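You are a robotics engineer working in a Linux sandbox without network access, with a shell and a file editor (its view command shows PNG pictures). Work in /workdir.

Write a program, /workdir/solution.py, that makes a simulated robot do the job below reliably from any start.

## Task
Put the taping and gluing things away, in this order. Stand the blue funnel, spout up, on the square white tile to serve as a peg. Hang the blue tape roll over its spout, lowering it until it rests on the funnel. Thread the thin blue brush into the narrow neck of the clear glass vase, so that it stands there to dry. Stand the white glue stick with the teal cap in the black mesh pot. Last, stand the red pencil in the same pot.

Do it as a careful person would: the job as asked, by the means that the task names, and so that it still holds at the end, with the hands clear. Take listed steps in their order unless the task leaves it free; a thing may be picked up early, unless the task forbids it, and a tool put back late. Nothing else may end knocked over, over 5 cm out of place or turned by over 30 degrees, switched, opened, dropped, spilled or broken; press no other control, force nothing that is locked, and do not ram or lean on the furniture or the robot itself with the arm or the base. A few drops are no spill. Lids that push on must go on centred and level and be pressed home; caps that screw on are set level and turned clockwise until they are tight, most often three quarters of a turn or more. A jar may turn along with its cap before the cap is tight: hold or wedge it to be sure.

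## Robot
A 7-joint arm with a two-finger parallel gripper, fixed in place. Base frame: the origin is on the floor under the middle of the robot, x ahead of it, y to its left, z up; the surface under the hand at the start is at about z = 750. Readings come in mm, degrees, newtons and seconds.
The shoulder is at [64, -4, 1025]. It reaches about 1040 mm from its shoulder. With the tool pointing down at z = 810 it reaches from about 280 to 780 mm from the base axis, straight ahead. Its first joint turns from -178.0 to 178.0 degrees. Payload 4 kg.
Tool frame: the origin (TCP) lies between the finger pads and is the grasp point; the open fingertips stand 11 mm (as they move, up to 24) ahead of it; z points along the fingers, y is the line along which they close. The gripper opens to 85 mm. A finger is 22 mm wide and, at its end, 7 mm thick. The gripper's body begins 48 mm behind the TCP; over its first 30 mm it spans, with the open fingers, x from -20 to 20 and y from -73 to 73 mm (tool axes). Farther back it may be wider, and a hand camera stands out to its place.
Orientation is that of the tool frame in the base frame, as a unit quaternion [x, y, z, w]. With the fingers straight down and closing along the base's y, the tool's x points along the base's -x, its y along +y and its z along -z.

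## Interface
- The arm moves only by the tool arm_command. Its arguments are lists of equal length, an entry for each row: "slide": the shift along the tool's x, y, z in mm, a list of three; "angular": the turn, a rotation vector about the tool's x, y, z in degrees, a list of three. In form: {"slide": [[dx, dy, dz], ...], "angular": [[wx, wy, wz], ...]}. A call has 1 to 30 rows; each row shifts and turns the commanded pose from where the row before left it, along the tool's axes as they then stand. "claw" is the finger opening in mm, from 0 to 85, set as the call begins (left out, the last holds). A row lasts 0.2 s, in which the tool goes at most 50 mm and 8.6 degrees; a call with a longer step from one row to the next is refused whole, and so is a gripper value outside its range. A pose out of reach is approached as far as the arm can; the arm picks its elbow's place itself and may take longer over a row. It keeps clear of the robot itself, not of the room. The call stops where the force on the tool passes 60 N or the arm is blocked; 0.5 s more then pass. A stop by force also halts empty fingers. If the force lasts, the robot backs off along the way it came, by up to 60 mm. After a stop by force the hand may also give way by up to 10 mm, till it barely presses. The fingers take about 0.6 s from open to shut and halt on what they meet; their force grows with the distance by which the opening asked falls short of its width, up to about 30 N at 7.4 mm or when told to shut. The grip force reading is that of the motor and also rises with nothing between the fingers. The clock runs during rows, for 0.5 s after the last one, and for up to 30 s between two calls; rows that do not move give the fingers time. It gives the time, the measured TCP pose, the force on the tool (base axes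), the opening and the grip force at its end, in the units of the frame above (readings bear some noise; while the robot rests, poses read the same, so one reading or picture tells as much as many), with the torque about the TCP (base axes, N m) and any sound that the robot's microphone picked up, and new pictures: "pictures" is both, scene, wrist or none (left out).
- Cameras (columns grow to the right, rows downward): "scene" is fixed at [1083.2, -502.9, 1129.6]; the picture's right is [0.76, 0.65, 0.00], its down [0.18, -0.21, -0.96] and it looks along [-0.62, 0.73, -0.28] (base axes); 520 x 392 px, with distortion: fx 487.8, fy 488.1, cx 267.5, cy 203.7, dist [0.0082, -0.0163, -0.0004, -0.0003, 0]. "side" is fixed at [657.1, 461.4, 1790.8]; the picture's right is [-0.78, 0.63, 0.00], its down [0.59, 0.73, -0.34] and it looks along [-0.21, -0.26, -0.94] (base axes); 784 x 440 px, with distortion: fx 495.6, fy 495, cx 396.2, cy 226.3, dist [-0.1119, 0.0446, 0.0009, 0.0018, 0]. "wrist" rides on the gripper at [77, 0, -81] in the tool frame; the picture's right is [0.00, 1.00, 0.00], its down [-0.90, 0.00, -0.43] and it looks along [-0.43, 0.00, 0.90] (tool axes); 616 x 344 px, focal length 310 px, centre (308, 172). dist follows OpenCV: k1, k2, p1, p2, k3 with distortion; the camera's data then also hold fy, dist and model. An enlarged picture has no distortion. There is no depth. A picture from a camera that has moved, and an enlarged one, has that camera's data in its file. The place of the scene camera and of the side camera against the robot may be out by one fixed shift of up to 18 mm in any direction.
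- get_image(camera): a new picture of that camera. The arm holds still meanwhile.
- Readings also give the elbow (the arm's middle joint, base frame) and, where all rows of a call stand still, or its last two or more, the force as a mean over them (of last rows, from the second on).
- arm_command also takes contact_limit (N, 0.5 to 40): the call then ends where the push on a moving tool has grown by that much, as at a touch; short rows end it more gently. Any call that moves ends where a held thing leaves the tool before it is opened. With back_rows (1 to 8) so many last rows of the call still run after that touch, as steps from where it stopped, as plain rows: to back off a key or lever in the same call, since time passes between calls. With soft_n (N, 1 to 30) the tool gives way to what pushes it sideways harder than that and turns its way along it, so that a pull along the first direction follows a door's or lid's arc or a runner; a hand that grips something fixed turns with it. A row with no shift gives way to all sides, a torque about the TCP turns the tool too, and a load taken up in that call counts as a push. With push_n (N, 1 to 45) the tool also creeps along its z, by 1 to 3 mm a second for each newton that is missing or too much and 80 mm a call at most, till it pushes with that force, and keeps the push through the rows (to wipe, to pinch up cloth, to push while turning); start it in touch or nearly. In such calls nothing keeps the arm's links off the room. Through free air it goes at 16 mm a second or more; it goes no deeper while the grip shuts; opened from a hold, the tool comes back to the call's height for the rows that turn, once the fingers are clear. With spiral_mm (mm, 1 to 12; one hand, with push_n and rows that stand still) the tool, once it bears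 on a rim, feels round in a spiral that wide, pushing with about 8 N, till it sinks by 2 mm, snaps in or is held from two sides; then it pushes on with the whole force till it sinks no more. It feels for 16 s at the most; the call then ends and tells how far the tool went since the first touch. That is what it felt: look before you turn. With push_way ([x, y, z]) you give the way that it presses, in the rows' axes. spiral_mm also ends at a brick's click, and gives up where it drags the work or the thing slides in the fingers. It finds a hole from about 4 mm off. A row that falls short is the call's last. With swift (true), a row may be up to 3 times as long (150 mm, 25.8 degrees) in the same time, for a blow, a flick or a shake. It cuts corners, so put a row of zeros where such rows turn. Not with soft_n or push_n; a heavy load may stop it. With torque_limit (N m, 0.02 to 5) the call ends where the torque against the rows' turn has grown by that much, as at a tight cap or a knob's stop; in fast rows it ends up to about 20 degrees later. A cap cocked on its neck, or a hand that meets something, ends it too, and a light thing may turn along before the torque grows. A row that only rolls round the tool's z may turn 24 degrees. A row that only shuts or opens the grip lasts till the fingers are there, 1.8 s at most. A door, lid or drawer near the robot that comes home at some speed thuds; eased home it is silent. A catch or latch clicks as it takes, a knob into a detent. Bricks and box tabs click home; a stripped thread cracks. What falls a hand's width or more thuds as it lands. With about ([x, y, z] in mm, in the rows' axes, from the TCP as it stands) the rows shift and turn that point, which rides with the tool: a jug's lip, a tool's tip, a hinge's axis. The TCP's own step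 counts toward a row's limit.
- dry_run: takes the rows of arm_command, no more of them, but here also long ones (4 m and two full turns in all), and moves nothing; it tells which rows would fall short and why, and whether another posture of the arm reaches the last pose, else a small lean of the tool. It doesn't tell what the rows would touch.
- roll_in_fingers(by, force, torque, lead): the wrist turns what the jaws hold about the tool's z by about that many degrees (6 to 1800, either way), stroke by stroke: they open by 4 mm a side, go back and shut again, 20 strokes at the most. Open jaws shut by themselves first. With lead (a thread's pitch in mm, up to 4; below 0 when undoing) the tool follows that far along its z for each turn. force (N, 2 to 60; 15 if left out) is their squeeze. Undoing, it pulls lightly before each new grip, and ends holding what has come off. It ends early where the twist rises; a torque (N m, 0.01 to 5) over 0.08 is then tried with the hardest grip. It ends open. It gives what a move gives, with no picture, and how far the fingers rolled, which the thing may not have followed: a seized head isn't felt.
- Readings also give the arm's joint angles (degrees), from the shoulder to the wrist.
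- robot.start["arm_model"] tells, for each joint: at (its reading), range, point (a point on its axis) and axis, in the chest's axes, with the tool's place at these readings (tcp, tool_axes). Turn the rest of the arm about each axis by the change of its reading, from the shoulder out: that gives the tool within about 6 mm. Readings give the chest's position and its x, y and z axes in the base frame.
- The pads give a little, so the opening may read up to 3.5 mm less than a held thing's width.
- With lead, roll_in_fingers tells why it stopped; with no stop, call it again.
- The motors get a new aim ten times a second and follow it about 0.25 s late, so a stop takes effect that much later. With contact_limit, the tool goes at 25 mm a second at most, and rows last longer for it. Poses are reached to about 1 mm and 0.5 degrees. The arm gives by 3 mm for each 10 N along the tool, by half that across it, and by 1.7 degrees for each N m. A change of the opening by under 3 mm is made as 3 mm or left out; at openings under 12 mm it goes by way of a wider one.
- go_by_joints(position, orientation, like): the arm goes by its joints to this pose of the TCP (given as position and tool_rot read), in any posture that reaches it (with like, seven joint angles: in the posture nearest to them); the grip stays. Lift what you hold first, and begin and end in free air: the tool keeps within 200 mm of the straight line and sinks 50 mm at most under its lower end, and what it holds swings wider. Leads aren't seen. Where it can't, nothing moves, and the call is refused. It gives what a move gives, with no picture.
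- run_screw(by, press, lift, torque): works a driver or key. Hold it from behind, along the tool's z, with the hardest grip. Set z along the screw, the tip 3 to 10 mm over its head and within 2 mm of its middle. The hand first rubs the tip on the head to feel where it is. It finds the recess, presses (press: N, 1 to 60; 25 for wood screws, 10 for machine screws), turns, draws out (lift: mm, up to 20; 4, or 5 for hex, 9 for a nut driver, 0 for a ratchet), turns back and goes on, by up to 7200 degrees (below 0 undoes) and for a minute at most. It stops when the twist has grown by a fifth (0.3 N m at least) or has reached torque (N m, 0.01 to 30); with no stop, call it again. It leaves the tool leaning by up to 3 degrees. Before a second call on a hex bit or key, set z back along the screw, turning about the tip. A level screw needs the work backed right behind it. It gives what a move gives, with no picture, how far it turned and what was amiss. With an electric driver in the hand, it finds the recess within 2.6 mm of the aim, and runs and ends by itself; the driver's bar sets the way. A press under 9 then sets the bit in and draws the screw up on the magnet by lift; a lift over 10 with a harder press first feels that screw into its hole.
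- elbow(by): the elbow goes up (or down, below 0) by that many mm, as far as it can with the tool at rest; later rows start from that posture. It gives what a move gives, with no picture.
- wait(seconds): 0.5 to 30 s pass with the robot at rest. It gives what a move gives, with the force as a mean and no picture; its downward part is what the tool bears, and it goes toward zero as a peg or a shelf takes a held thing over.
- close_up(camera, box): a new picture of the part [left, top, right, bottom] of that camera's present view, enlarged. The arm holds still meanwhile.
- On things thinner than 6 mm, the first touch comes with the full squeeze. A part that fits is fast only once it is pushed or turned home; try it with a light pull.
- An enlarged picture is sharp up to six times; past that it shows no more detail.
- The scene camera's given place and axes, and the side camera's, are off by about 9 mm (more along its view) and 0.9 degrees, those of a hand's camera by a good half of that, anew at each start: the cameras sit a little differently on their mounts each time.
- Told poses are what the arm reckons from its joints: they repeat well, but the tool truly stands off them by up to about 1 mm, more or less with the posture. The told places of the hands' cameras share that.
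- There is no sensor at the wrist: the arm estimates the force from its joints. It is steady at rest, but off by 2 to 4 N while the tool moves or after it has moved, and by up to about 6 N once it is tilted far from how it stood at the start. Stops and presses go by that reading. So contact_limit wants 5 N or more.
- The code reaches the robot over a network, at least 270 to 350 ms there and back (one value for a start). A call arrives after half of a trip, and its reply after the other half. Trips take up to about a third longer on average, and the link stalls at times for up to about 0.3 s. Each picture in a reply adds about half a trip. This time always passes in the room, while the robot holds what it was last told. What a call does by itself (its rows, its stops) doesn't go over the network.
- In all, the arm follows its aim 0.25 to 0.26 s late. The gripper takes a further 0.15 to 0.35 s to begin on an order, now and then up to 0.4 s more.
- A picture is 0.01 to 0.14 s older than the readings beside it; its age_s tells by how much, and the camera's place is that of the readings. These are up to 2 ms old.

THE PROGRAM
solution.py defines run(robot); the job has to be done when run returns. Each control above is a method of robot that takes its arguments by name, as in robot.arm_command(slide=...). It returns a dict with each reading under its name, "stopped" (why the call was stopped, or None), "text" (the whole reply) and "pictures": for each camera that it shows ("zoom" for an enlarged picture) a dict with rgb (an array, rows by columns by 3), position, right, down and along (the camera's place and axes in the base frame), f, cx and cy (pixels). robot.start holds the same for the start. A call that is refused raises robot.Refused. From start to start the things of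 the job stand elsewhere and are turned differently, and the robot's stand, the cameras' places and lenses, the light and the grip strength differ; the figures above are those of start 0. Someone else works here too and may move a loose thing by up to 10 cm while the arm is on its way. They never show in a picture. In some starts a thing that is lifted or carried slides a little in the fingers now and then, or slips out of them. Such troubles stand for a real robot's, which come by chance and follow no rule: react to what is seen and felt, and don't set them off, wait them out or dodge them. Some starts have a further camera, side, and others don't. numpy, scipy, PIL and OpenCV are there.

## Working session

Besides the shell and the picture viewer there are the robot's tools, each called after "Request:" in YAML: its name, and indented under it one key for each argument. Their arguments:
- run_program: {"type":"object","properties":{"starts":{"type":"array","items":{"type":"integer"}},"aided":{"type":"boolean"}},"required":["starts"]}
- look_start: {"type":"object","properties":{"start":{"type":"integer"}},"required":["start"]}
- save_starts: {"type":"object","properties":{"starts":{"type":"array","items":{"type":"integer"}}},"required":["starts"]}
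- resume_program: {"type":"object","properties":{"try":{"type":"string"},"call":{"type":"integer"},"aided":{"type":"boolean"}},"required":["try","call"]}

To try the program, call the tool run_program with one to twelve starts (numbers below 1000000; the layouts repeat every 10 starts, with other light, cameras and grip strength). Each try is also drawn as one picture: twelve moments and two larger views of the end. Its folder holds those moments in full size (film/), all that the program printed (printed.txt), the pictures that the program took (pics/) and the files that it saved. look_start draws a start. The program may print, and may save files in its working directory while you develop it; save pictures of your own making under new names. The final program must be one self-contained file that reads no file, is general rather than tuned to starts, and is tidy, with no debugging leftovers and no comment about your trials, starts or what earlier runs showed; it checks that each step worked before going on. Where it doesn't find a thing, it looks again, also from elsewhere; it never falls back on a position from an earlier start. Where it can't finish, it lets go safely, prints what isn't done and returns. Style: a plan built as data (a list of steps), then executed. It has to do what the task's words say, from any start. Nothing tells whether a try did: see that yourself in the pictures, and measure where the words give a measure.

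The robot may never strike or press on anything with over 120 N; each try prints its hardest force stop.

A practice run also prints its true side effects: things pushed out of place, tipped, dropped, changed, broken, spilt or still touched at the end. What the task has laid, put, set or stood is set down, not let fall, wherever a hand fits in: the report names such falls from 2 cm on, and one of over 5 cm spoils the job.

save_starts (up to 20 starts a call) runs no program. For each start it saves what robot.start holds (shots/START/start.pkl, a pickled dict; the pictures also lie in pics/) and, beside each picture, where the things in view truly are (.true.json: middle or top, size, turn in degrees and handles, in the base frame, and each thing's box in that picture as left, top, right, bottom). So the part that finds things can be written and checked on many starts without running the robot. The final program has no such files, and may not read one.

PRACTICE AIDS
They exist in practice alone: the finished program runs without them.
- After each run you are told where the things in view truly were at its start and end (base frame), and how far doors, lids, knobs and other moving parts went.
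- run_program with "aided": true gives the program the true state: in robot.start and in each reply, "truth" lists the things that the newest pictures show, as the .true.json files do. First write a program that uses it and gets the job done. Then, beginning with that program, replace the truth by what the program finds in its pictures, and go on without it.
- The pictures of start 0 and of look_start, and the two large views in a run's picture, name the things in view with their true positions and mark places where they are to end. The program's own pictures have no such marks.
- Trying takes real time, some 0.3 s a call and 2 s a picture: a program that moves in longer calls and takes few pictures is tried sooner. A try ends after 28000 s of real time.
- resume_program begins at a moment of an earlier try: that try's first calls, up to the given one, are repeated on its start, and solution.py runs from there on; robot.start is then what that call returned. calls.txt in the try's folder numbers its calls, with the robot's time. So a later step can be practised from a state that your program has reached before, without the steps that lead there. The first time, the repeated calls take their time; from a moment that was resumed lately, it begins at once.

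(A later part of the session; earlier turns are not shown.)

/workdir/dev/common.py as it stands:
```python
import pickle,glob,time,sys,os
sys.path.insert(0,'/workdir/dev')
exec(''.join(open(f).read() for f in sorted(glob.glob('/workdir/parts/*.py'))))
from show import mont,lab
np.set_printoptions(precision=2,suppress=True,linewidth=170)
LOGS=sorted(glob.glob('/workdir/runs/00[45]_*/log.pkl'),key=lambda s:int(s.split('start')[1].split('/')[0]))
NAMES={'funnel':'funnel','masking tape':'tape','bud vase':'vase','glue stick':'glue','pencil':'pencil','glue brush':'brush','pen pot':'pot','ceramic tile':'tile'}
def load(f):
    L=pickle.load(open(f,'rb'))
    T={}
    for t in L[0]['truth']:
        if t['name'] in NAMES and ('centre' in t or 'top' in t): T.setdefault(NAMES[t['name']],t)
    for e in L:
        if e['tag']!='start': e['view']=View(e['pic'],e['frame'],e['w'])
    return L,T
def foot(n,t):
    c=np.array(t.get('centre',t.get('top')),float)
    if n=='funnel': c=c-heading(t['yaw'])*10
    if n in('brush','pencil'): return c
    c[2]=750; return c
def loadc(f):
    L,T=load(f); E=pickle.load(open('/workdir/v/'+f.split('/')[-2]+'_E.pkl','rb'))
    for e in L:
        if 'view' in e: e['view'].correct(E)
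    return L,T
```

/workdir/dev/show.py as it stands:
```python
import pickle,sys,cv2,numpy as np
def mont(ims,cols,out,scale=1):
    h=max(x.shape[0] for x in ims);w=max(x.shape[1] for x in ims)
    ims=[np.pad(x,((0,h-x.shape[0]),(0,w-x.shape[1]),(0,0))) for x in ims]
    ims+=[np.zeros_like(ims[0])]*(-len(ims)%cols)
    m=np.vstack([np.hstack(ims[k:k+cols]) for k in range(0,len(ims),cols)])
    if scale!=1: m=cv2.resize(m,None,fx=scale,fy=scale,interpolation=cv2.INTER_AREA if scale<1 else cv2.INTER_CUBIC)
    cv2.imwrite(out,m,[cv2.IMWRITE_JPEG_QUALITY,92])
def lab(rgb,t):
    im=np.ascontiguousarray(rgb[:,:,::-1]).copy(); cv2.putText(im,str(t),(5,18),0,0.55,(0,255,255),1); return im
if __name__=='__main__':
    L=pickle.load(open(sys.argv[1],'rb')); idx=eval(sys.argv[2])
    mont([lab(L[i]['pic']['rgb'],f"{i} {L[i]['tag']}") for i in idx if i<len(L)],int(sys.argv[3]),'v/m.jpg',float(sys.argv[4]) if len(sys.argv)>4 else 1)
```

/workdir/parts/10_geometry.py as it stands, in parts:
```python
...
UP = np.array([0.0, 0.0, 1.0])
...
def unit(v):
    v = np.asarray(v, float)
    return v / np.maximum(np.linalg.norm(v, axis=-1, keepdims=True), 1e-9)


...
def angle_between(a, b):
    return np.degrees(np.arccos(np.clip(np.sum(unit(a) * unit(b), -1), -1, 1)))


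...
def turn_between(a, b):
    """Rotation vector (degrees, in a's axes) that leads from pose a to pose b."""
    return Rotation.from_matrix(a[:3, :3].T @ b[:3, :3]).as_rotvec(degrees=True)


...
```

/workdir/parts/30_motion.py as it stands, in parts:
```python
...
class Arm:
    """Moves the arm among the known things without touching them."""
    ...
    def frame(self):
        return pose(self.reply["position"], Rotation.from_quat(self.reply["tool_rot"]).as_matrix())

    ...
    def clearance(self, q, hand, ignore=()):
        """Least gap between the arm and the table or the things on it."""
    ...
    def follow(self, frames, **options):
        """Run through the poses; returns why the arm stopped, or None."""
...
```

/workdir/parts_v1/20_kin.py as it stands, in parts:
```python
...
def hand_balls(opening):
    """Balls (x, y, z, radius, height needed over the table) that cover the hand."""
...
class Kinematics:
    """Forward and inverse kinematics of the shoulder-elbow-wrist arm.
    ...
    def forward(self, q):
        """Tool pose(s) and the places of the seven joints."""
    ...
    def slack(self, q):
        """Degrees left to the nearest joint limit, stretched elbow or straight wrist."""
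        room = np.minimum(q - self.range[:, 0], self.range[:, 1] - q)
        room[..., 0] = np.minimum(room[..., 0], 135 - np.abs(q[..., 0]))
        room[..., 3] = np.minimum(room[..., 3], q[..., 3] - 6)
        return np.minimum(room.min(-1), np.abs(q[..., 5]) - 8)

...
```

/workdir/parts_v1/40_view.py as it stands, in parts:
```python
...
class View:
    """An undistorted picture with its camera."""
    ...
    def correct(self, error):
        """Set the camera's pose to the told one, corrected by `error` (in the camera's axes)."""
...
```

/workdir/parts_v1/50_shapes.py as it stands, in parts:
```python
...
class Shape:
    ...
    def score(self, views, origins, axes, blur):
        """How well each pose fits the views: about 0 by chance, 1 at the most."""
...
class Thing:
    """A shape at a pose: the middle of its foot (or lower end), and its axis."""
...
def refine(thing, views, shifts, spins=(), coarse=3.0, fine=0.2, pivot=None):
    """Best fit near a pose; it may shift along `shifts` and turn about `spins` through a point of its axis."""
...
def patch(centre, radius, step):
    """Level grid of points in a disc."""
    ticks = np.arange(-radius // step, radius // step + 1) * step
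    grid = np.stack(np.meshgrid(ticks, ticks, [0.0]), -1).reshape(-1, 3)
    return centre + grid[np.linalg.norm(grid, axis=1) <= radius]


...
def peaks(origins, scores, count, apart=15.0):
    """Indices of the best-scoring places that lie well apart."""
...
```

```bash
cd /workdir && cat > dev/r2.py <<'EOF'
exec(open('/workdir/dev/common.py').read())
K=Kinematics(pickle.load(open('shots/2/start.pkl','rb')))
q0=np.array([56.7,39.4,-4.8,78.9,-73.8,27.2,101.8]); F=K.forward(q0)[0]
C=[([65,17.5,0,113.5,-122,-38,82],0),([85,17.5,0,113.5,-74,27,102],1),([57,39,-5,79,-122,-38,82],0),([57,39,-5,79,-103,-12,90],0),([74,26,-2,100,-74,27,102],1),
([74,26,-2,100,-90,-12,90],1),([74,39,-5,79,-103,-12,90],0),([57,26,-2,100,-103,-12,90],0),([57,39,-5,79,-74,-30,102],0),([57,39,-5,79,-110,27,102],1),([95,30,0,90,-30,50,102],1),
([73.7,26.3,-1.9,99.7,-102.7,-11.9,89.9],0),([70.9,28.4,-2.4,96.2,-97.9,-5.4,91.9],1),([27.8,31.4,-30.6,109.9,-43.4,19.3,86.9],1),([85.1,17.5,0,113.5,-122,-38,82],0)]
ax=unit([64.3,.3,-76.6])
for q,ok in sorted(C,key=lambda c:c[1]):
    q=np.array(q,float); G=K.forward(q)[0]
    print(ok,q,'rot %.0f'%np.linalg.norm(turn_between(F,G)),'tape tilt %.0f'%angle_between(G[:3,:3]@ax,UP),'zrow',G[2,:3],'dist %.0f'%np.linalg.norm(G[:3,3]-F[:3,3]))
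print(angle_between(F[:3,:3]@ax,UP))
EOF
python3 dev/r2.py; grep -n -B3 -A3 REFUSED runs/007_start0/dbg.txt | cut -c1-200; grep -n -B4 -A2 -m1 REFUSED runs/007_start5/dbg.txt | cut -c1-200
```

```text
0 [  65.    17.5    0.   113.5 -122.   -38.    82. ] rot 90 tape tilt 0 zrow [ 0.65 -0.   -0.76] dist 381
0 [  57.   39.   -5.   79. -122.  -38.   82.] rot 93 tape tilt 14 zrow [ 0.7  -0.22 -0.68] dist 299
0 [  57.   39.   -5.   79. -103.  -12.   90.] rot 56 tape tilt 21 zrow [ 0.85 -0.15 -0.51] dist 196
0 [  74.   39.   -5.   79. -103.  -12.   90.] rot 40 tape tilt 21 zrow [ 0.85 -0.15 -0.51] dist 48
0 [  57.   26.   -2.  100. -103.  -12.   90.] rot 58 tape tilt 13 zrow [ 0.78 -0.07 -0.62] dist 237
0 [ 57.  39.  -5.  79. -74. -30. 102.] rot 57 tape tilt 43 zrow [ 0.76  0.57 -0.31] dist 291
0 [  73.7   26.3   -1.9   99.7 -102.7  -11.9   89.9] rot 42 tape tilt 13 zrow [ 0.79 -0.07 -0.61] dist 100
0 [  85.1   17.5    0.   113.5 -122.   -38.    82. ] rot 71 tape tilt 0 zrow [ 0.65 -0.   -0.76] dist 281
1 [ 85.   17.5   0.  113.5 -74.   27.  102. ] rot 28 tape tilt 7 zrow [ 0.73  0.04 -0.68] dist 392
1 [ 74.  26.  -2. 100. -74.  27. 102.] rot 17 tape tilt 13 zrow [ 0.78  0.08 -0.62] dist 250
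1 [ 74.  26.  -2. 100. -90. -12.  90.] rot 33 tape tilt 16 zrow [ 0.81  0.11 -0.58] dist 93
1 [  57.   39.   -5.   79. -110.   27.  102.] rot 36 tape tilt 39 zrow [ 0.9  -0.35 -0.26] dist 91
1 [ 95.  30.   0.  90. -30.  50. 102.] rot 80 tape tilt 19 zrow [ 0.4   0.19 -0.9 ] dist 478
1 [ 70.9  28.4  -2.4  96.2 -97.9  -5.4  91.9] rot 35 tape tilt 15 zrow [ 0.81 -0.05 -0.58] dist 69
1 [ 27.8  31.4 -30.6 109.9 -43.4  19.3  86.9] rot 21 tape tilt 0 zrow [ 0.64  0.   -0.77] dist 261
20.477496914722757
84-[124 236s] lower F[775.6 -37.5 774.4] z[  5. -13. -99.] -> 2.2 force [-0.4, -0.9, 3.1]
85-[125 238s] grip 0 -> 8.8 
86-[127 240s] pick brush vase -> None held o[-155.8    0.     6. ] ax[99.5  0.   9.9] s0.64 mid[790.3   1.2 795.2] tilt 89.9 w8.8 TRUE [790.0, 0.0, 795.0] yaw -108.0 tilt 1 pic38
87:[129 243s]    REFUSED go_by_joints it found no way there; nothing moved
88:[130 243s]    REFUSED go_by_joints it found no way there; nothing moved
89:[131 243s]    REFUSED go_by_joints it found no way there; nothing moved
90-[131 243s] carry TROUBLE the move was refused: it found no way there; nothing moved
91-[131 243s] put TROUBLE the move was refused: it found no way there; nothing moved
92-[135 254s] lower F[775.6 -37.6 774.4] z[  5. -12. -99.] -> 2.1 force [-0.8, -0.9, 3.5]
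33-[45 98s] search funnel -> None  TRUE [453.0, 572.0, 775.0] yaw 79.0 tilt 113 pic19
34-[47 101s] search funnel -> None  TRUE [453.0, 572.0, 775.0] yaw 79.0 tilt 113 pic20
35-[49 103s] search funnel -> None  TRUE [453.0, 572.0, 775.0] yaw 79.0 tilt 113 pic21
36-[66 144s] search funnel -> None  TRUE [453.0, 572.0, 775.0] yaw 79.0 tilt 113 pic27
37:[83 180s]    REFUSED go_by_joints it found no way there; nothing moved
38-[83 180s] search funnel -> None  TRUE [453.0, 572.0, 775.0] yaw 79.0 tilt 113 pic32
39-[83 180s] is_done  -> False funnel TRUE [453.0, 572.0, 775.0] yaw 79.0 tilt 113 pic32
```

```bash
cd /workdir && sed -n '76,84p' runs/007_start0/dbg.txt | cut -c1-200; sed -n '92,112p' runs/007_start0/dbg.txt | grep -E "plan_grasp|carry" | cut -c1-200; cat parts/10_geometry.py parts/20_kin.py parts/30_motion.py > solution.py && cat >> solution.py <<'EOF'

def run(robot):
    np.set_printoptions(precision=0,suppress=True,linewidth=200)
    arm=Arm(robot,{}); K=arm.model; rng=np.random.default_rng(1); out=open('exp.txt','w')
    n=0
    while n<170:
        q0=arm.joints
        q=q0+rng.uniform(-1,1,7)*[25,25,20,30,70,70,70]
        q[2]*=0.5
        if K.slack(q)<4 or not -30<q[0]<80 or not 10<q[1]<65 or not 25<q[3]<130: continue
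        path=np.linspace(q0,q,20); fr=K.forward(path)[0]
        if arm.clearance(path,hand_balls(85)).min()<140 or fr[:,2,3].min()<980 or fr[:,2,2].max()>0.3 or np.hypot(*fr[:,:2,3].T).min()<330: continue
        if n%2 and q[5]*q0[5]>0 and abs(q0[5])<55: continue
        G=fr[-1]; n+=1
        try:
            arm.reply=robot.go_by_joints(position=G[:3,3].tolist(),orientation=Rotation.from_matrix(G[:3,:3]).as_quat().tolist(),like=list(q)); ok=1
        except robot.Refused as e: ok=0
        print(ok,*np.round([*q0,*q,*arm.joints],1),file=out,flush=True)
EOF
```

```text
[112 214s] find_inside o[615.1 193.9 766.6] ax(179,tilt 12.4) s0.06 [591.  194.4 876.5]
[112 214s] is_done  -> False brush TRUE [790.0, 1.0, 755.0] yaw -109.0 tilt 0 pic35
[112 214s] == brush
[114 217s] search vase -> o[589.3 199.5 750. ] ax(0,tilt 0.0) s0.38 [589.3 199.5 825. ] TRUE [589.0, 200.0, 825.0] yaw 64.0 tilt 0 pic36
[116 221s] search brush -> o[826.5 107.1 755. ] ax(-109,tilt 90.0) s0.71 [790.4   0.6 755. ] TRUE [790.0, 1.0, 755.0] yaw -109.0 tilt 0 pic37
[116 221s] plan_grasp brush vase -> Way#9 F[775.1 -38.5 855.9] z[  5. -13. -99.] q[  -0.   67.    0.   28.    7.   82. -110.] c12 
[119 228s] grip 26 -> 25.9 
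[120 228s] search brush -> o[825.5 108.6 755. ] ax(-108,tilt 90.0) s0.64 [790.4   1.8 755. ] TRUE [790.0, 1.0, 755.0] yaw -109.0 tilt 0 pic38
[124 236s] lower F[775.6 -37.5 774.4] z[  5. -13. -99.] -> 2.2 force [-0.4, -0.9, 3.1]
[144 269s] plan_grasp brush vase -> Way#9 F[775.9 -38.1 855.9] z[  5. -13. -99.] q[  -0.   67.    0.   28.    7.   82. -109.] c12 
[158 300s] carry vase -> None F[ 578.2  181.5 1083.7] z[50. 86. 10.] q[-15.  40.  -3. 121.  72. -89. -18.]
```

Request:
run_program:
  starts: [0]

```text
start 0: the program ran to its end; ended at 602 s after 170 calls; force stops 0; side effects: none; picture: runs/011_start0/film.png
truly, at the start (base frame, mm): funnel middle [381.0, 562.0, 812.0], turned -136.0 degrees; ceramic tile top [283.0, 396.0, 758.0], turned -45.0 degrees; masking tape middle [385.0, 191.0, 762.0], turned 20.0 degrees; glue brush middle [786.0, 9.0, 755.0], turned -105.0 degrees; bud vase middle [589.0, 200.0, 825.0], turned 64.0 degrees; glue stick middle [444.0, 103.0, 798.0], turned -77.0 degrees; pen pot middle [749.0, -190.0, 799.0], turned 47.0 degrees; pencil middle [590.0, 34.0, 754.0], turned 6.0 degrees; ceramic tile middle [283.0, 396.0, 754.0], turned -45.0 degrees
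truly, at the end (base frame, mm): funnel middle [381.0, 562.0, 812.0], turned -136.0 degrees; ceramic tile top [283.0, 396.0, 758.0], turned -45.0 degrees; masking tape middle [385.0, 191.0, 762.0], turned 20.0 degrees; glue brush middle [786.0, 9.0, 755.0], turned -105.0 degrees; bud vase middle [589.0, 200.0, 825.0], turned 64.0 degrees; glue stick middle [444.0, 103.0, 798.0], turned -77.0 degrees; pen pot middle [749.0, -190.0, 799.0], turned 47.0 degrees; pencil middle [590.0, 34.0, 754.0], turned 6.0 degrees
truly, parts that move: lighter trigger slides from 0 (shut) to 8 (open) mm: -0 at the start, -0 to -0 on the way, -0 at the end
```

```bash
cd /workdir && python3 - <<'EOF'
import numpy as np
np.set_printoptions(precision=0,suppress=True,linewidth=200)
D=np.loadtxt('runs/011_start0/exp.txt'); ok=D[:,0]>0; a=D[:,1:8]; b=D[:,8:15]; c=D[:,15:]
flip=a[:,5]*b[:,5]<0
print('flip',flip.sum(),ok[flip].sum(),'same',(~flip).sum(),ok[~flip].sum())
for i in np.flatnonzero(~ok): print('REF',a[i],b[i])
err=np.abs(c-b).max(1)
print(np.percentile(err[ok],[50,75,90,100]))
for i in np.flatnonzero(ok&(err>15)): print('off',a[i],b[i],c[i])
for i in np.flatnonzero(ok&flip)[:25]: print('okflip',a[i],b[i],round(err[i]))
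EOF
```

```text
flip 67 60 same 103 102
REF [  74.   27.    9.   58.  -99.  -54. -109.] [ 66.  33.   2.  82. -64.  13. -94.]
REF [  13.   54.    1.   28.  -67.   43. -157.] [ -7.  54.   8.  42. -54. -19. -91.]
REF [ -5.  30.  -2.  58.   8.  41. -98.] [ 16.  42.   5.  52.  39. -20. -91.]
REF [ -5.  30.  -2.  58.   8.  41. -98.] [  11.   36.   -6.   64.  -50.  -26. -121.]
REF [ -5.  30.  -2.  58.   8.  41. -98.] [ 12.  50.   4.  32.  70. -21. -62.]
REF [ -2.  27.  -9.  70.   4.  14. -76.] [ -7.  46. -14.  68.  62. -51. -58.]
REF [ 15.  27.   2.  52.  -3.  13. -94.] [  38.   46.   11.   60.   30.  -40. -107.]
REF [ -22.   26.   -1.   72. -129.  -84.  -74.] [ -5.  27.  -1.  93. -68. -74. -54.]
[ 2.  3.  4. 11.]
okflip [  57.   30.   -0.   87. -131.   38.  164.] [  46.   15.   -3.   58. -140.  -26.  128.] 1
okflip [  67.   38.   -4.   73. -119.  -18.  153.] [ 48.  41.   7.  44. -68.  47. 159.] 3
okflip [  76.   56.    1.   37. -100.   36.   16.] [  80.   54.   -9.   38. -152.  -34.   58.] 8
okflip [  70.   63.  -18.   39. -161.  -17.   60.] [  55.   63.   -0.   58. -126.   45.  119.] 1
okflip [  55.   63.   -0.   58. -126.   45.  119.] [  54.   41.    6.   53. -169.  -12.  129.] 11
okflip [  52.   41.    1.   52. -158.  -13.  121.] [  55.   44.   -6.   67. -129.   25.   82.] 2
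okflip [  63.   38.   -4.   74. -129.   18.   63.] [ 50.  23.  -4.  92. -78. -16.  21.] 1
okflip [ 53.  44.   3.  69. -71. -35. -43.] [ 53.  34.   8.  70. -58.  29.   9.] 2
okflip [  43.   34.  -16.   98. -122.   39.  -93.] [  62.   16.  -11.   69. -134.  -15.  -83.] 3
okflip [ 72.  27. -12.  87. -89. -46. -14.] [  57.   27.    1.   77. -147.   22.   11.] 2
okflip [  58.   27.    3.   77. -146.   22.    9.] [  48.   13.   -6.   54. -115.  -32.   34.] 1
okflip [  48.   13.   -5.   54. -116.  -32.   35.] [  47.   28.    1.   82. -139.   29.   19.] 0
okflip [72. 20. -6. 50. 34. 15. 48.] [ 61.  33.  -4.  80.  42. -39. -16.] 3
okflip [ 60.  33.  -7.  80.  42. -38. -14.] [ 71.  38.  -8.  77. -26.  18. -77.] 1
okflip [ 64.  22.   4.  74. -58.  39. -53.] [  69.   41.    4.   66. -114.  -14.  -54.] 1
okflip [  70.   41.    5.   67. -114.  -13.  -55.] [  58.   24.    9.   64.  -82.   36. -117.] 2
okflip [  56.   24.    7.   64.  -81.   36. -118.] [ 65.  31.   7.  51. -68. -17. -81.] 2
okflip [  76.   50.    4.   46.  -92.  -36. -137.] [  58.   51.   11.   37.  -98.   27. -166.] 5
okflip [ 32.  47.  -5.  47. -29.  45. -77.] [  23.   31.    5.   57.  -57.  -19. -105.] 4
okflip [  21.   31.    1.   57.  -57.  -20. -103.] [  16.   46.   -5.   72.  -69.   36. -151.] 0
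okflip [  22.   42.   -5.   63. -110.   55. -103.] [  23.   57.   -4.   35.  -84.  -15. -107.] 1
okflip [  24.   50.   -5.   60.  -51.  -47. -129.] [  23.   59.    3.   39.  -29.   20. -103.] 2
okflip [ 15.  35.   9.  56. -21.  31.  18.] [ -6.  34.   7.  81. -41. -30.  62.] 2
okflip [ -2.  37.   7.  80. -83. -50.  28.] [  12.   13.   -4.   71. -124.   13.   33.] 4
okflip [  13.   13.   -3.   70. -121.   13.   29.] [  -2.   33.   -3.   63. -168.  -24.   50.] 6
```

```bash
cd /workdir && cat parts/10_geometry.py parts/20_kin.py parts/30_motion.py > solution.py && cat >> solution.py <<'EOF'

def run(robot):
    np.set_printoptions(precision=0,suppress=True,linewidth=200)
    arm=Arm(robot,{}); K=arm.model; out=open('exp.txt','w')
    def go(q):
        G=K.forward(q)[0]
        try:
            arm.reply=robot.go_by_joints(position=G[:3,3].tolist(),orientation=Rotation.from_matrix(G[:3,:3]).as_quat().tolist(),like=list(q)); return 1
        except robot.Refused as e: return 0
    def walk(b,step):
        a=arm.joints; n=int(np.abs(b-a).max()/step)+1
        return [go(a+(b-a)*k/n) for k in range(1,n+1)]
    C=[([57,39,-5,79,-74,27,102],[85,17.5,0,113.5,-122,-38,82]),([57,39,-5,79,-74,27,102],[57,39,-5,79,-74,-30,102]),
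    ([74,27,9,58,-99,-54,-109],[66,33,2,82,-64,13,-94]),([13,54,1,28,-67,43,-157],[-7,54,8,42,-54,-19,-91]),([-5,30,-2,58,8,41,-98],[16,42,5,52,39,-20,-91]),
    ([-5,30,-2,58,8,41,-98],[11,36,-6,64,-50,-26,-121]),([-2,27,-9,70,4,14,-76],[-7,46,-14,68,62,-51,-58]),([15,27,2,52,-3,13,-94],[38,46,11,60,30,-40,-107]),([-22,26,-1,72,-129,-84,-74],[-5,27,-1,93,-68,-74,-54])]
    for a,b in C:
        a,b=np.array(a,float),np.array(b,float)
        print('to start',walk(a,25),arm.joints,file=out)
        r=go(b); print('  direct',r,file=out)
        if r: walk(a,25)
        print('  small',walk(b,15),arm.joints,b,file=out,flush=True)
        walk(a,25); print('  from',arm.joints,file=out)
        a=arm.joints; fr=K.forward(np.linspace(a,b,30))[0]; s=arm.follow(fr[1:]); print('  rows',s,arm.joints,np.linalg.norm(arm.frame[:3,3]-fr[-1][:3,3]).round(1),file=out,flush=True)
EOF
```

```text
(no output)
```

Request:
run_program:
  starts: [0]
  aided: true

```text
start 0: the program ran to its end; ended at 311 s after 134 calls; force stops 0; side effects: none; picture: runs/012_start0/film.png
truly, at the start (base frame, mm): funnel middle [381.0, 562.0, 812.0], turned -136.0 degrees; ceramic tile top [283.0, 396.0, 758.0], turned -45.0 degrees; masking tape middle [385.0, 191.0, 762.0], turned 20.0 degrees; glue brush middle [786.0, 9.0, 755.0], turned -105.0 degrees; bud vase middle [589.0, 200.0, 825.0], turned 64.0 degrees; glue stick middle [444.0, 103.0, 798.0], turned -77.0 degrees; pen pot middle [749.0, -190.0, 799.0], turned 47.0 degrees; pencil middle [590.0, 34.0, 754.0], turned 6.0 degrees; ceramic tile middle [283.0, 396.0, 754.0], turned -45.0 degrees
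truly, at the end (base frame, mm): funnel middle [381.0, 562.0, 812.0], turned -136.0 degrees; ceramic tile top [283.0, 396.0, 758.0], turned -45.0 degrees; masking tape middle [385.0, 191.0, 762.0], turned 20.0 degrees; glue brush middle [786.0, 9.0, 755.0], turned -105.0 degrees; bud vase middle [589.0, 200.0, 825.0], turned 64.0 degrees; glue stick middle [444.0, 103.0, 798.0], turned -77.0 degrees; pen pot middle [749.0, -190.0, 799.0], turned 47.0 degrees; pencil middle [590.0, 34.0, 754.0], turned 6.0 degrees
```

```bash
cd /workdir && cat runs/012_start0/exp.txt
```

```text
to start [1, 1, 1] [ 57.  39.  -6.  78. -72.  27. 100.]
  direct 1
  small [1, 1, 1, 1, 1] [  84.   18.   -1.  114. -121.  -38.   81.] [  85.   18.    0.  114. -122.  -38.   82.]
  from [ 58.  39.  -3.  79. -76.  28. 103.]
  rows None [  90.   17.    6.  114. -123.  -36.   83.] 0.7
to start [1, 1, 1] [ 58.  39.  -3.  79. -74.  28. 102.]
  direct 1
  small [1, 1, 1, 1] [ 57.  39.  -4.  79. -74. -29. 102.] [ 57.  39.  -5.  79. -74. -30. 102.]
  from [ 56.  39.  -8.  79. -73.  25. 102.]
  rows None [ 60.  39.   1.  79. -75. -26. 100.] 3.1
to start [1, 1, 1, 1, 1, 1, 1, 1, 1] [  73.   27.    6.   58.  -98.  -55. -109.]
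  direct 1
  small [1, 1, 1, 1, 1] [ 66.  33.   1.  82. -63.  12. -94.] [ 66.  33.   2.  82. -64.  13. -94.]
  from [  72.   27.    6.   58.  -98.  -54. -110.]
  rows None [ 70.  33.   9.  82. -70.  16. -90.] 1.0
to start [1, 1, 1] [  13.   54.    1.   28.  -67.   43. -157.]
  direct 0
  small [1, 1, 1, 1, 1] [ -8.  54.   6.  42. -54. -19. -90.] [ -7.  54.   8.  42. -54. -19. -91.]
  from [  13.   54.   -1.   28.  -65.   42. -158.]
  rows None [  -3.   55.   22.   42.  -56.  -15. -100.] 1.9
to start [1, 1, 1] [ -5.  30.  -2.  58.   8.  41. -98.]
  direct 0
  small [1, 1, 1, 1, 1] [ 15.  42.   1.  52.  38. -19. -87.] [ 16.  42.   5.  52.  39. -20. -91.]
  from [ -5.  30.  -3.  58.   9.  41. -98.]
  rows None [ 12.  42.  -4.  52.  37. -18. -82.] 1.9
to start [1, 1, 1] [ -5.  30.  -2.  58.   8.  41. -98.]
  direct 0
  small [1, 1, 1, 1, 1] [  11.   36.   -6.   64.  -50.  -26. -120.] [  11.   36.   -6.   64.  -50.  -26. -121.]
  from [ -5.  30.  -3.  58.   8.  41. -98.]
  rows None [  20.   36.   12.   65.  -48.  -20. -134.] 1.4
to start [1, 1, 1] [ -3.  27. -10.  70.   6.  14. -78.]
  direct 0
  small [1, 1, 1, 1, 1] [ -7.  46. -13.  68.  62. -51. -58.] [ -7.  46. -14.  68.  62. -51. -58.]
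  from [ -2.  27.  -9.  70.   4.  14. -76.]
  rows None [-13.  48. -26.  68.  67. -46. -55.] 1.3
to start [1, 1, 1] [ 14.  27.   1.  52.  -2.  13. -95.]
  direct 0
  small [1, 1, 1, 1] [  36.   46.    7.   60.   30.  -39. -104.] [  38.   46.   11.   60.   30.  -40. -107.]
  from [ 16.  27.   3.  52.  -5.  12. -93.]
  rows None [ 26.  47. -16.  60.  33. -34. -91.] 1.6
to start [1, 1, 1, 1, 1, 1, 1] [ -22.   26.   -1.   72. -129.  -84.  -74.]
  direct 0
  small [1, 1, 1, 1, 1] [ -4.  27.   0.  93. -68. -73. -54.] [ -5.  27.  -1.  93. -68. -74. -54.]
  from [ -22.   26.   -2.   72. -129.  -84.  -74.]
  rows None [ -2.  27.   2.  93. -69. -73. -54.] 1.1
```

```bash
cd /workdir
grep -E "search tape|plan_grasp tape" runs/007_start2/dbg.txt | cut -c1-150 | sed -n '3,40p'; sed -n '/== pencil/,$p' runs/007_start0/dbg.txt | cut -c1-210; python3 dev/show.py runs/007_start2/log.pkl "[30,32]" 2 1; cp v/m.jpg v/a.jpg;  python3 dev/show.py runs/007_start5/log.pkl "[19,20]" 2 1; python3 -c "
import cv2,numpy as np
cv2.imwrite('v/m.jpg',np.vstack([cv2.imread('v/a.jpg'),cv2.imread('v/m.jpg')]))"
```

```text
[80 164s] plan_grasp tape funnel -> Way#13 F[440.3 449.8 860.7] z[-59.  26. -77.] q[ 33.  64.   0.  47. -33.  93. 128.] c5 
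[84 172s] search tape -> None  TRUE [416.0, 410.0, 762.0] yaw -47.0 tilt 0 pic30
[87 177s] search tape -> o[415.4 410.1 750. ] ax(0,tilt 0.0) s0.69 [415.4 410.1 762.5] TRUE [416.0, 410.0, 762.0] yaw -47.0 tilt 0 pic31
[87 177s] plan_grasp tape funnel -> Way#13 F[440.5 449.8 860.7] z[-59.  26. -77.] q[ 33.  64.   0.  47. -33.  93. 128.] c2 
[90 182s] search tape -> o[415.6 410.5 750. ] ax(0,tilt 0.0) s0.63 [415.6 410.5 762.5] TRUE [416.0, 410.0, 762.0] yaw -47.0 tilt 0 pic32
[113 223s] search tape -> o[415.3 410.8 750. ] ax(0,tilt 0.0) s0.70 [415.3 410.8 762.5] TRUE [416.0, 411.0, 762.0] yaw -48.0 tilt 0 pic35
[113 223s] plan_grasp tape funnel -> Way#13 F[440.5 450.5 860.7] z[-59.  26. -77.] q[ 33.  64.   0.  46. -33.  93. 128.] c3 
[117 230s] search tape -> o[415.5 411.4 750. ] ax(0,tilt 0.0) s0.64 [415.5 411.4 762.5] TRUE [416.0, 411.0, 762.0] yaw -48.0 tilt 0 pic36
[141 273s] search tape -> o[413.9 412.1 750. ] ax(0,tilt 0.0) s0.70 [413.9 412.1 762.5] TRUE [415.0, 412.0, 762.0] yaw -50.0 tilt 0 pic39
[141 273s] plan_grasp tape funnel -> Way#13 F[439.1 451.8 860.7] z[-59.  26. -77.] q[ 33.  64.   0.  47. -33.  93. 128.] c2 
[145 279s] search tape -> None  TRUE [415.0, 412.0, 762.0] yaw -50.0 tilt 0 pic40
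[148 285s] search tape -> o[414.3 412.5 750. ] ax(0,tilt 0.0) s0.69 [414.3 412.5 762.5] TRUE [415.0, 412.0, 762.0] yaw -50.0 tilt 0 pic41
[148 285s] plan_grasp tape funnel -> Way#13 F[439.5 452.2 860.7] z[-59.  26. -77.] q[ 33.  64.   0.  46. -33.  93. 128.] c2 
[151 289s] search tape -> None  TRUE [415.0, 412.0, 762.0] yaw -50.0 tilt 0 pic42
[154 294s] search tape -> o[414.1 412.5 750. ] ax(0,tilt 0.0) s0.69 [414.1 412.5 762.5] TRUE [415.0, 412.0, 762.0] yaw -50.0 tilt 0 pic43
[154 294s] plan_grasp tape funnel -> Way#13 F[439.3 452.2 860.7] z[-59.  26. -77.] q[ 33.  64.   0.  47. -33.  93. 128.] c2 
[157 299s] search tape -> None  TRUE [415.0, 412.0, 762.0] yaw -50.0 tilt 0 pic44
[160 304s] search tape -> o[414.1 412.3 750. ] ax(0,tilt 0.0) s0.69 [414.1 412.3 762.5] TRUE [415.0, 412.0, 762.0] yaw -50.0 tilt 0 pic45
[160 304s] plan_grasp tape funnel -> Way#13 F[439.3 452.  860.7] z[-59.  26. -77.] q[ 33.  64.   0.  47. -33.  93. 128.] c2 
[163 309s] search tape -> None  TRUE [415.0, 412.0, 762.0] yaw -50.0 tilt 0 pic46
[167 315s] search tape -> o[414.1 412.1 750. ] ax(0,tilt 0.0) s0.70 [414.1 412.1 762.5] TRUE [415.0, 412.0, 762.0] yaw -50.0 tilt 0 pic47
[167 315s] plan_grasp tape funnel -> Way#13 F[439.3 451.8 860.7] z[-59.  26. -77.] q[ 33.  64.   0.  47. -33.  93. 128.] c2 
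[171 321s] search tape -> None  TRUE [415.0, 412.0, 762.0] yaw -50.0 tilt 0 pic48
[174 326s] search tape -> o[413.9 412.5 750. ] ax(0,tilt 0.0) s0.69 [413.9 412.5 762.5] TRUE [415.0, 412.0, 762.0] yaw -50.0 tilt 0 pic49
[184 341s] search tape -> o[414.3 412.3 750. ] ax(0,tilt 0.0) s0.69 [414.3 412.3 762.5] TRUE [415.0, 412.0, 762.0] yaw -50.0 tilt 0 pic52
[184 341s] plan_grasp tape funnel -> Way#13 F[439.5 452.  860.7] z[-59.  26. -77.] q[ 33.  64.   0.  46. -33.  93. 128.] c2 
[188 349s] search tape -> o[413.9 412.7 750. ] ax(0,tilt 0.0) s0.63 [413.9 412.7 762.5] TRUE [415.0, 412.0, 762.0] yaw -50.0 tilt 0 pic53
[198 371s] == pencil
[200 374s] search pot -> o[ 748.3 -190.7  750. ] ax(0,tilt 0.0) s0.53 [ 748.3 -190.7  799. ] TRUE [749.0, -190.0, 799.0] yaw 47.0 tilt 0 pic54
[203 379s] search pencil -> o[503.  25. 754.] ax(6,tilt 90.0) s0.70 [590.5  34.2 754. ] TRUE [590.0, 34.0, 754.0] yaw 6.0 tilt 0 pic55
[203 379s] plan_grasp pencil pot -> Way#21 F[644.4  39.9 855.3] z[-14.  -1. -99.] q[ 4. 53.  0. 59.  0. 76.  2.] c11 
[208 394s] grip 26 -> 26.5 
[209 394s] search pencil -> o[500.2  24.4 754. ] ax(6,tilt 90.0) s0.72 [587.8  33.6 754. ] TRUE [590.0, 34.0, 754.0] yaw 6.0 tilt 0 pic56
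[212 401s] lower F[641.7  39.3 773.8] z[-14.  -1. -99.] -> 1.4 force [-1.2, -1.5, 2.8]
[213 403s] grip 0 -> 6.8 
[215 405s] pick pencil pot -> None held o[-139.2    0.    40.8] ax[ 99.1  -0.  -13.6] s0.72 mid[588.   33.9 793. ] tilt 90.1 w6.8 TRUE [590.0, 35.0, 793.0] yaw 5.0 tilt 26 pic56
[218 415s] carry pot -> None F[ 747.1 -189.2 1026.7] z[ 50.  86. -14.] q[-41.  72.  -3.  35. -77.  97. 108.]
[219 415s] seen_shift o[ 748.3 -190.7  750. ] ax(0,tilt 0.0) s0.53 60 -> o[ 748.5 -190.2  750.3] ax(0,tilt 0.0) s0.49 shift [0.2 0.5 0.3] pic57
[219 415s] still_there pot -> True 
[221 415s] measure_hold  -> True held o[-137.9    0.    40.5] ax[ 99.1  -0.  -13.6] s0.64 mid[ 758.  -170.9  972.5] tilt 0.2 w6.8 TRUE [757.0, -170.0, 973.0] yaw -38.0 tilt 90 pic59
[224 426s] lower F[ 747.5 -188.5  890.2] z[ 50.  86. -14.] -> 3.2 force [-3.8, -3.1, 5.3]
[226 429s]    SLID pencil [-49.7  -0.1  28.2] -> [-49.9  11.9  31.5] arm_command w 24.8
[226 429s] grip 24.8 -> 24.8 
[227 431s]    MOVED pencil [773.0, -170.0, 839.0] -> [771.0, -189.0, 828.0] tilt 113 arm_command tcp [721.8, -233.3, 901.5]
[229 435s] grip 85 -> 85.1 
[229 435s] put  -> None 
[232 439s] search pot -> o[ 749.1 -190.9  750. ] ax(0,tilt 0.0) s0.55 [ 749.1 -190.9  799. ] TRUE [749.0, -190.0, 799.0] yaw 47.0 tilt 0 pic60
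[232 439s] find_inside o[ 793.6 -166.9  749.7] ax(-93,tilt 18.3) s0.46 [ 792.  -194.5  833.2]
[232 439s] is_done  -> True pencil TRUE [771.0, -189.0, 828.0] yaw -38.0 tilt 113 pic60
[232 439s] real 462 s cpu 45
```

View /workdir/v/m.jpg

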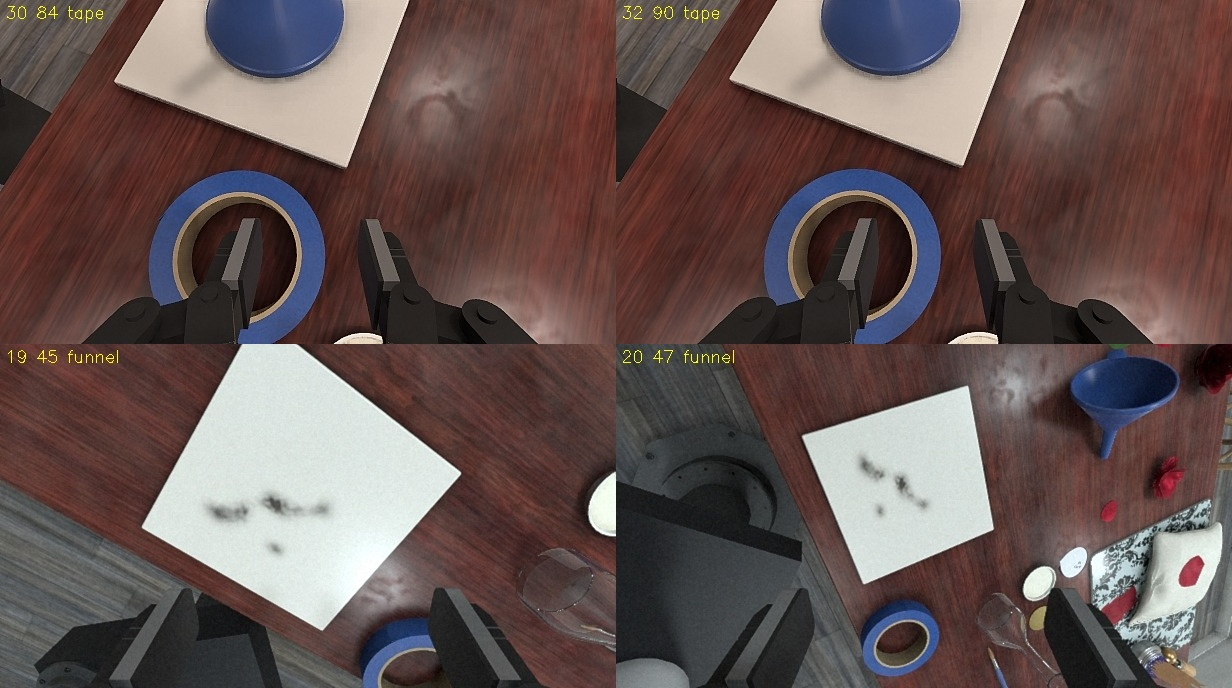

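```bash
cd /workdir && cat >> dev/common.py <<'EOF'
def logview(run,i,_c={}):
    if run not in _c: _c[run]=pickle.load(open(f'/workdir/runs/{run}/log.pkl','rb'))
    L=_c[run]; e=L[i]; he,se=L[0]['errors']
    if e['cam']=='wrist': v=View(e['pic'],e['frame'],e['w']); v.correct(he)
    else: v=View(e['pic']); v.correct(se)
    v.truth={NAMES[t['name']]:t for t in e['truth'] or [] if t['name'] in NAMES and 'centre' in t}
    return v
EOF
cat > dev/t1.py <<'EOF'
exec(open('/workdir/dev/common.py').read())
v=logview('007_start2',30); S=SHAPES['tape']
P=patch(np.array([415.2,410.1,750]),150,3.0); sc=S.score([v],P,UP,2.0)
for i in peaks(P,sc,6): print(P[i],sc[i],refine(Thing(S,P[i]),[v],LEVEL,coarse=1.6).score)
print(S.score([v],np.array([[415.5,410.4,750]]),UP,2.0),S.score([v],np.array([[415.5,410.4,750]]),UP,.45))
EOF
python3 dev/t1.py
```

```text
[427.2 422.1 750. ] 0.22793473499431718 0.15800520308545662
[412.2 428.1 750. ] 0.20525464608967262 0.16887297038159338
[400.2 392.1 750. ] 0.18473724135778902 0.1822926741641714
[307.2 356.1 750. ] 0.15327777411662613 0.09166869462818207
[325.2 380.1 750. ] 0.15229393049659434 0.11834119702516716
[343.2 470.1 750. ] 0.14193894508506893 0.14704121997224057
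[0.71] [0.61]
```

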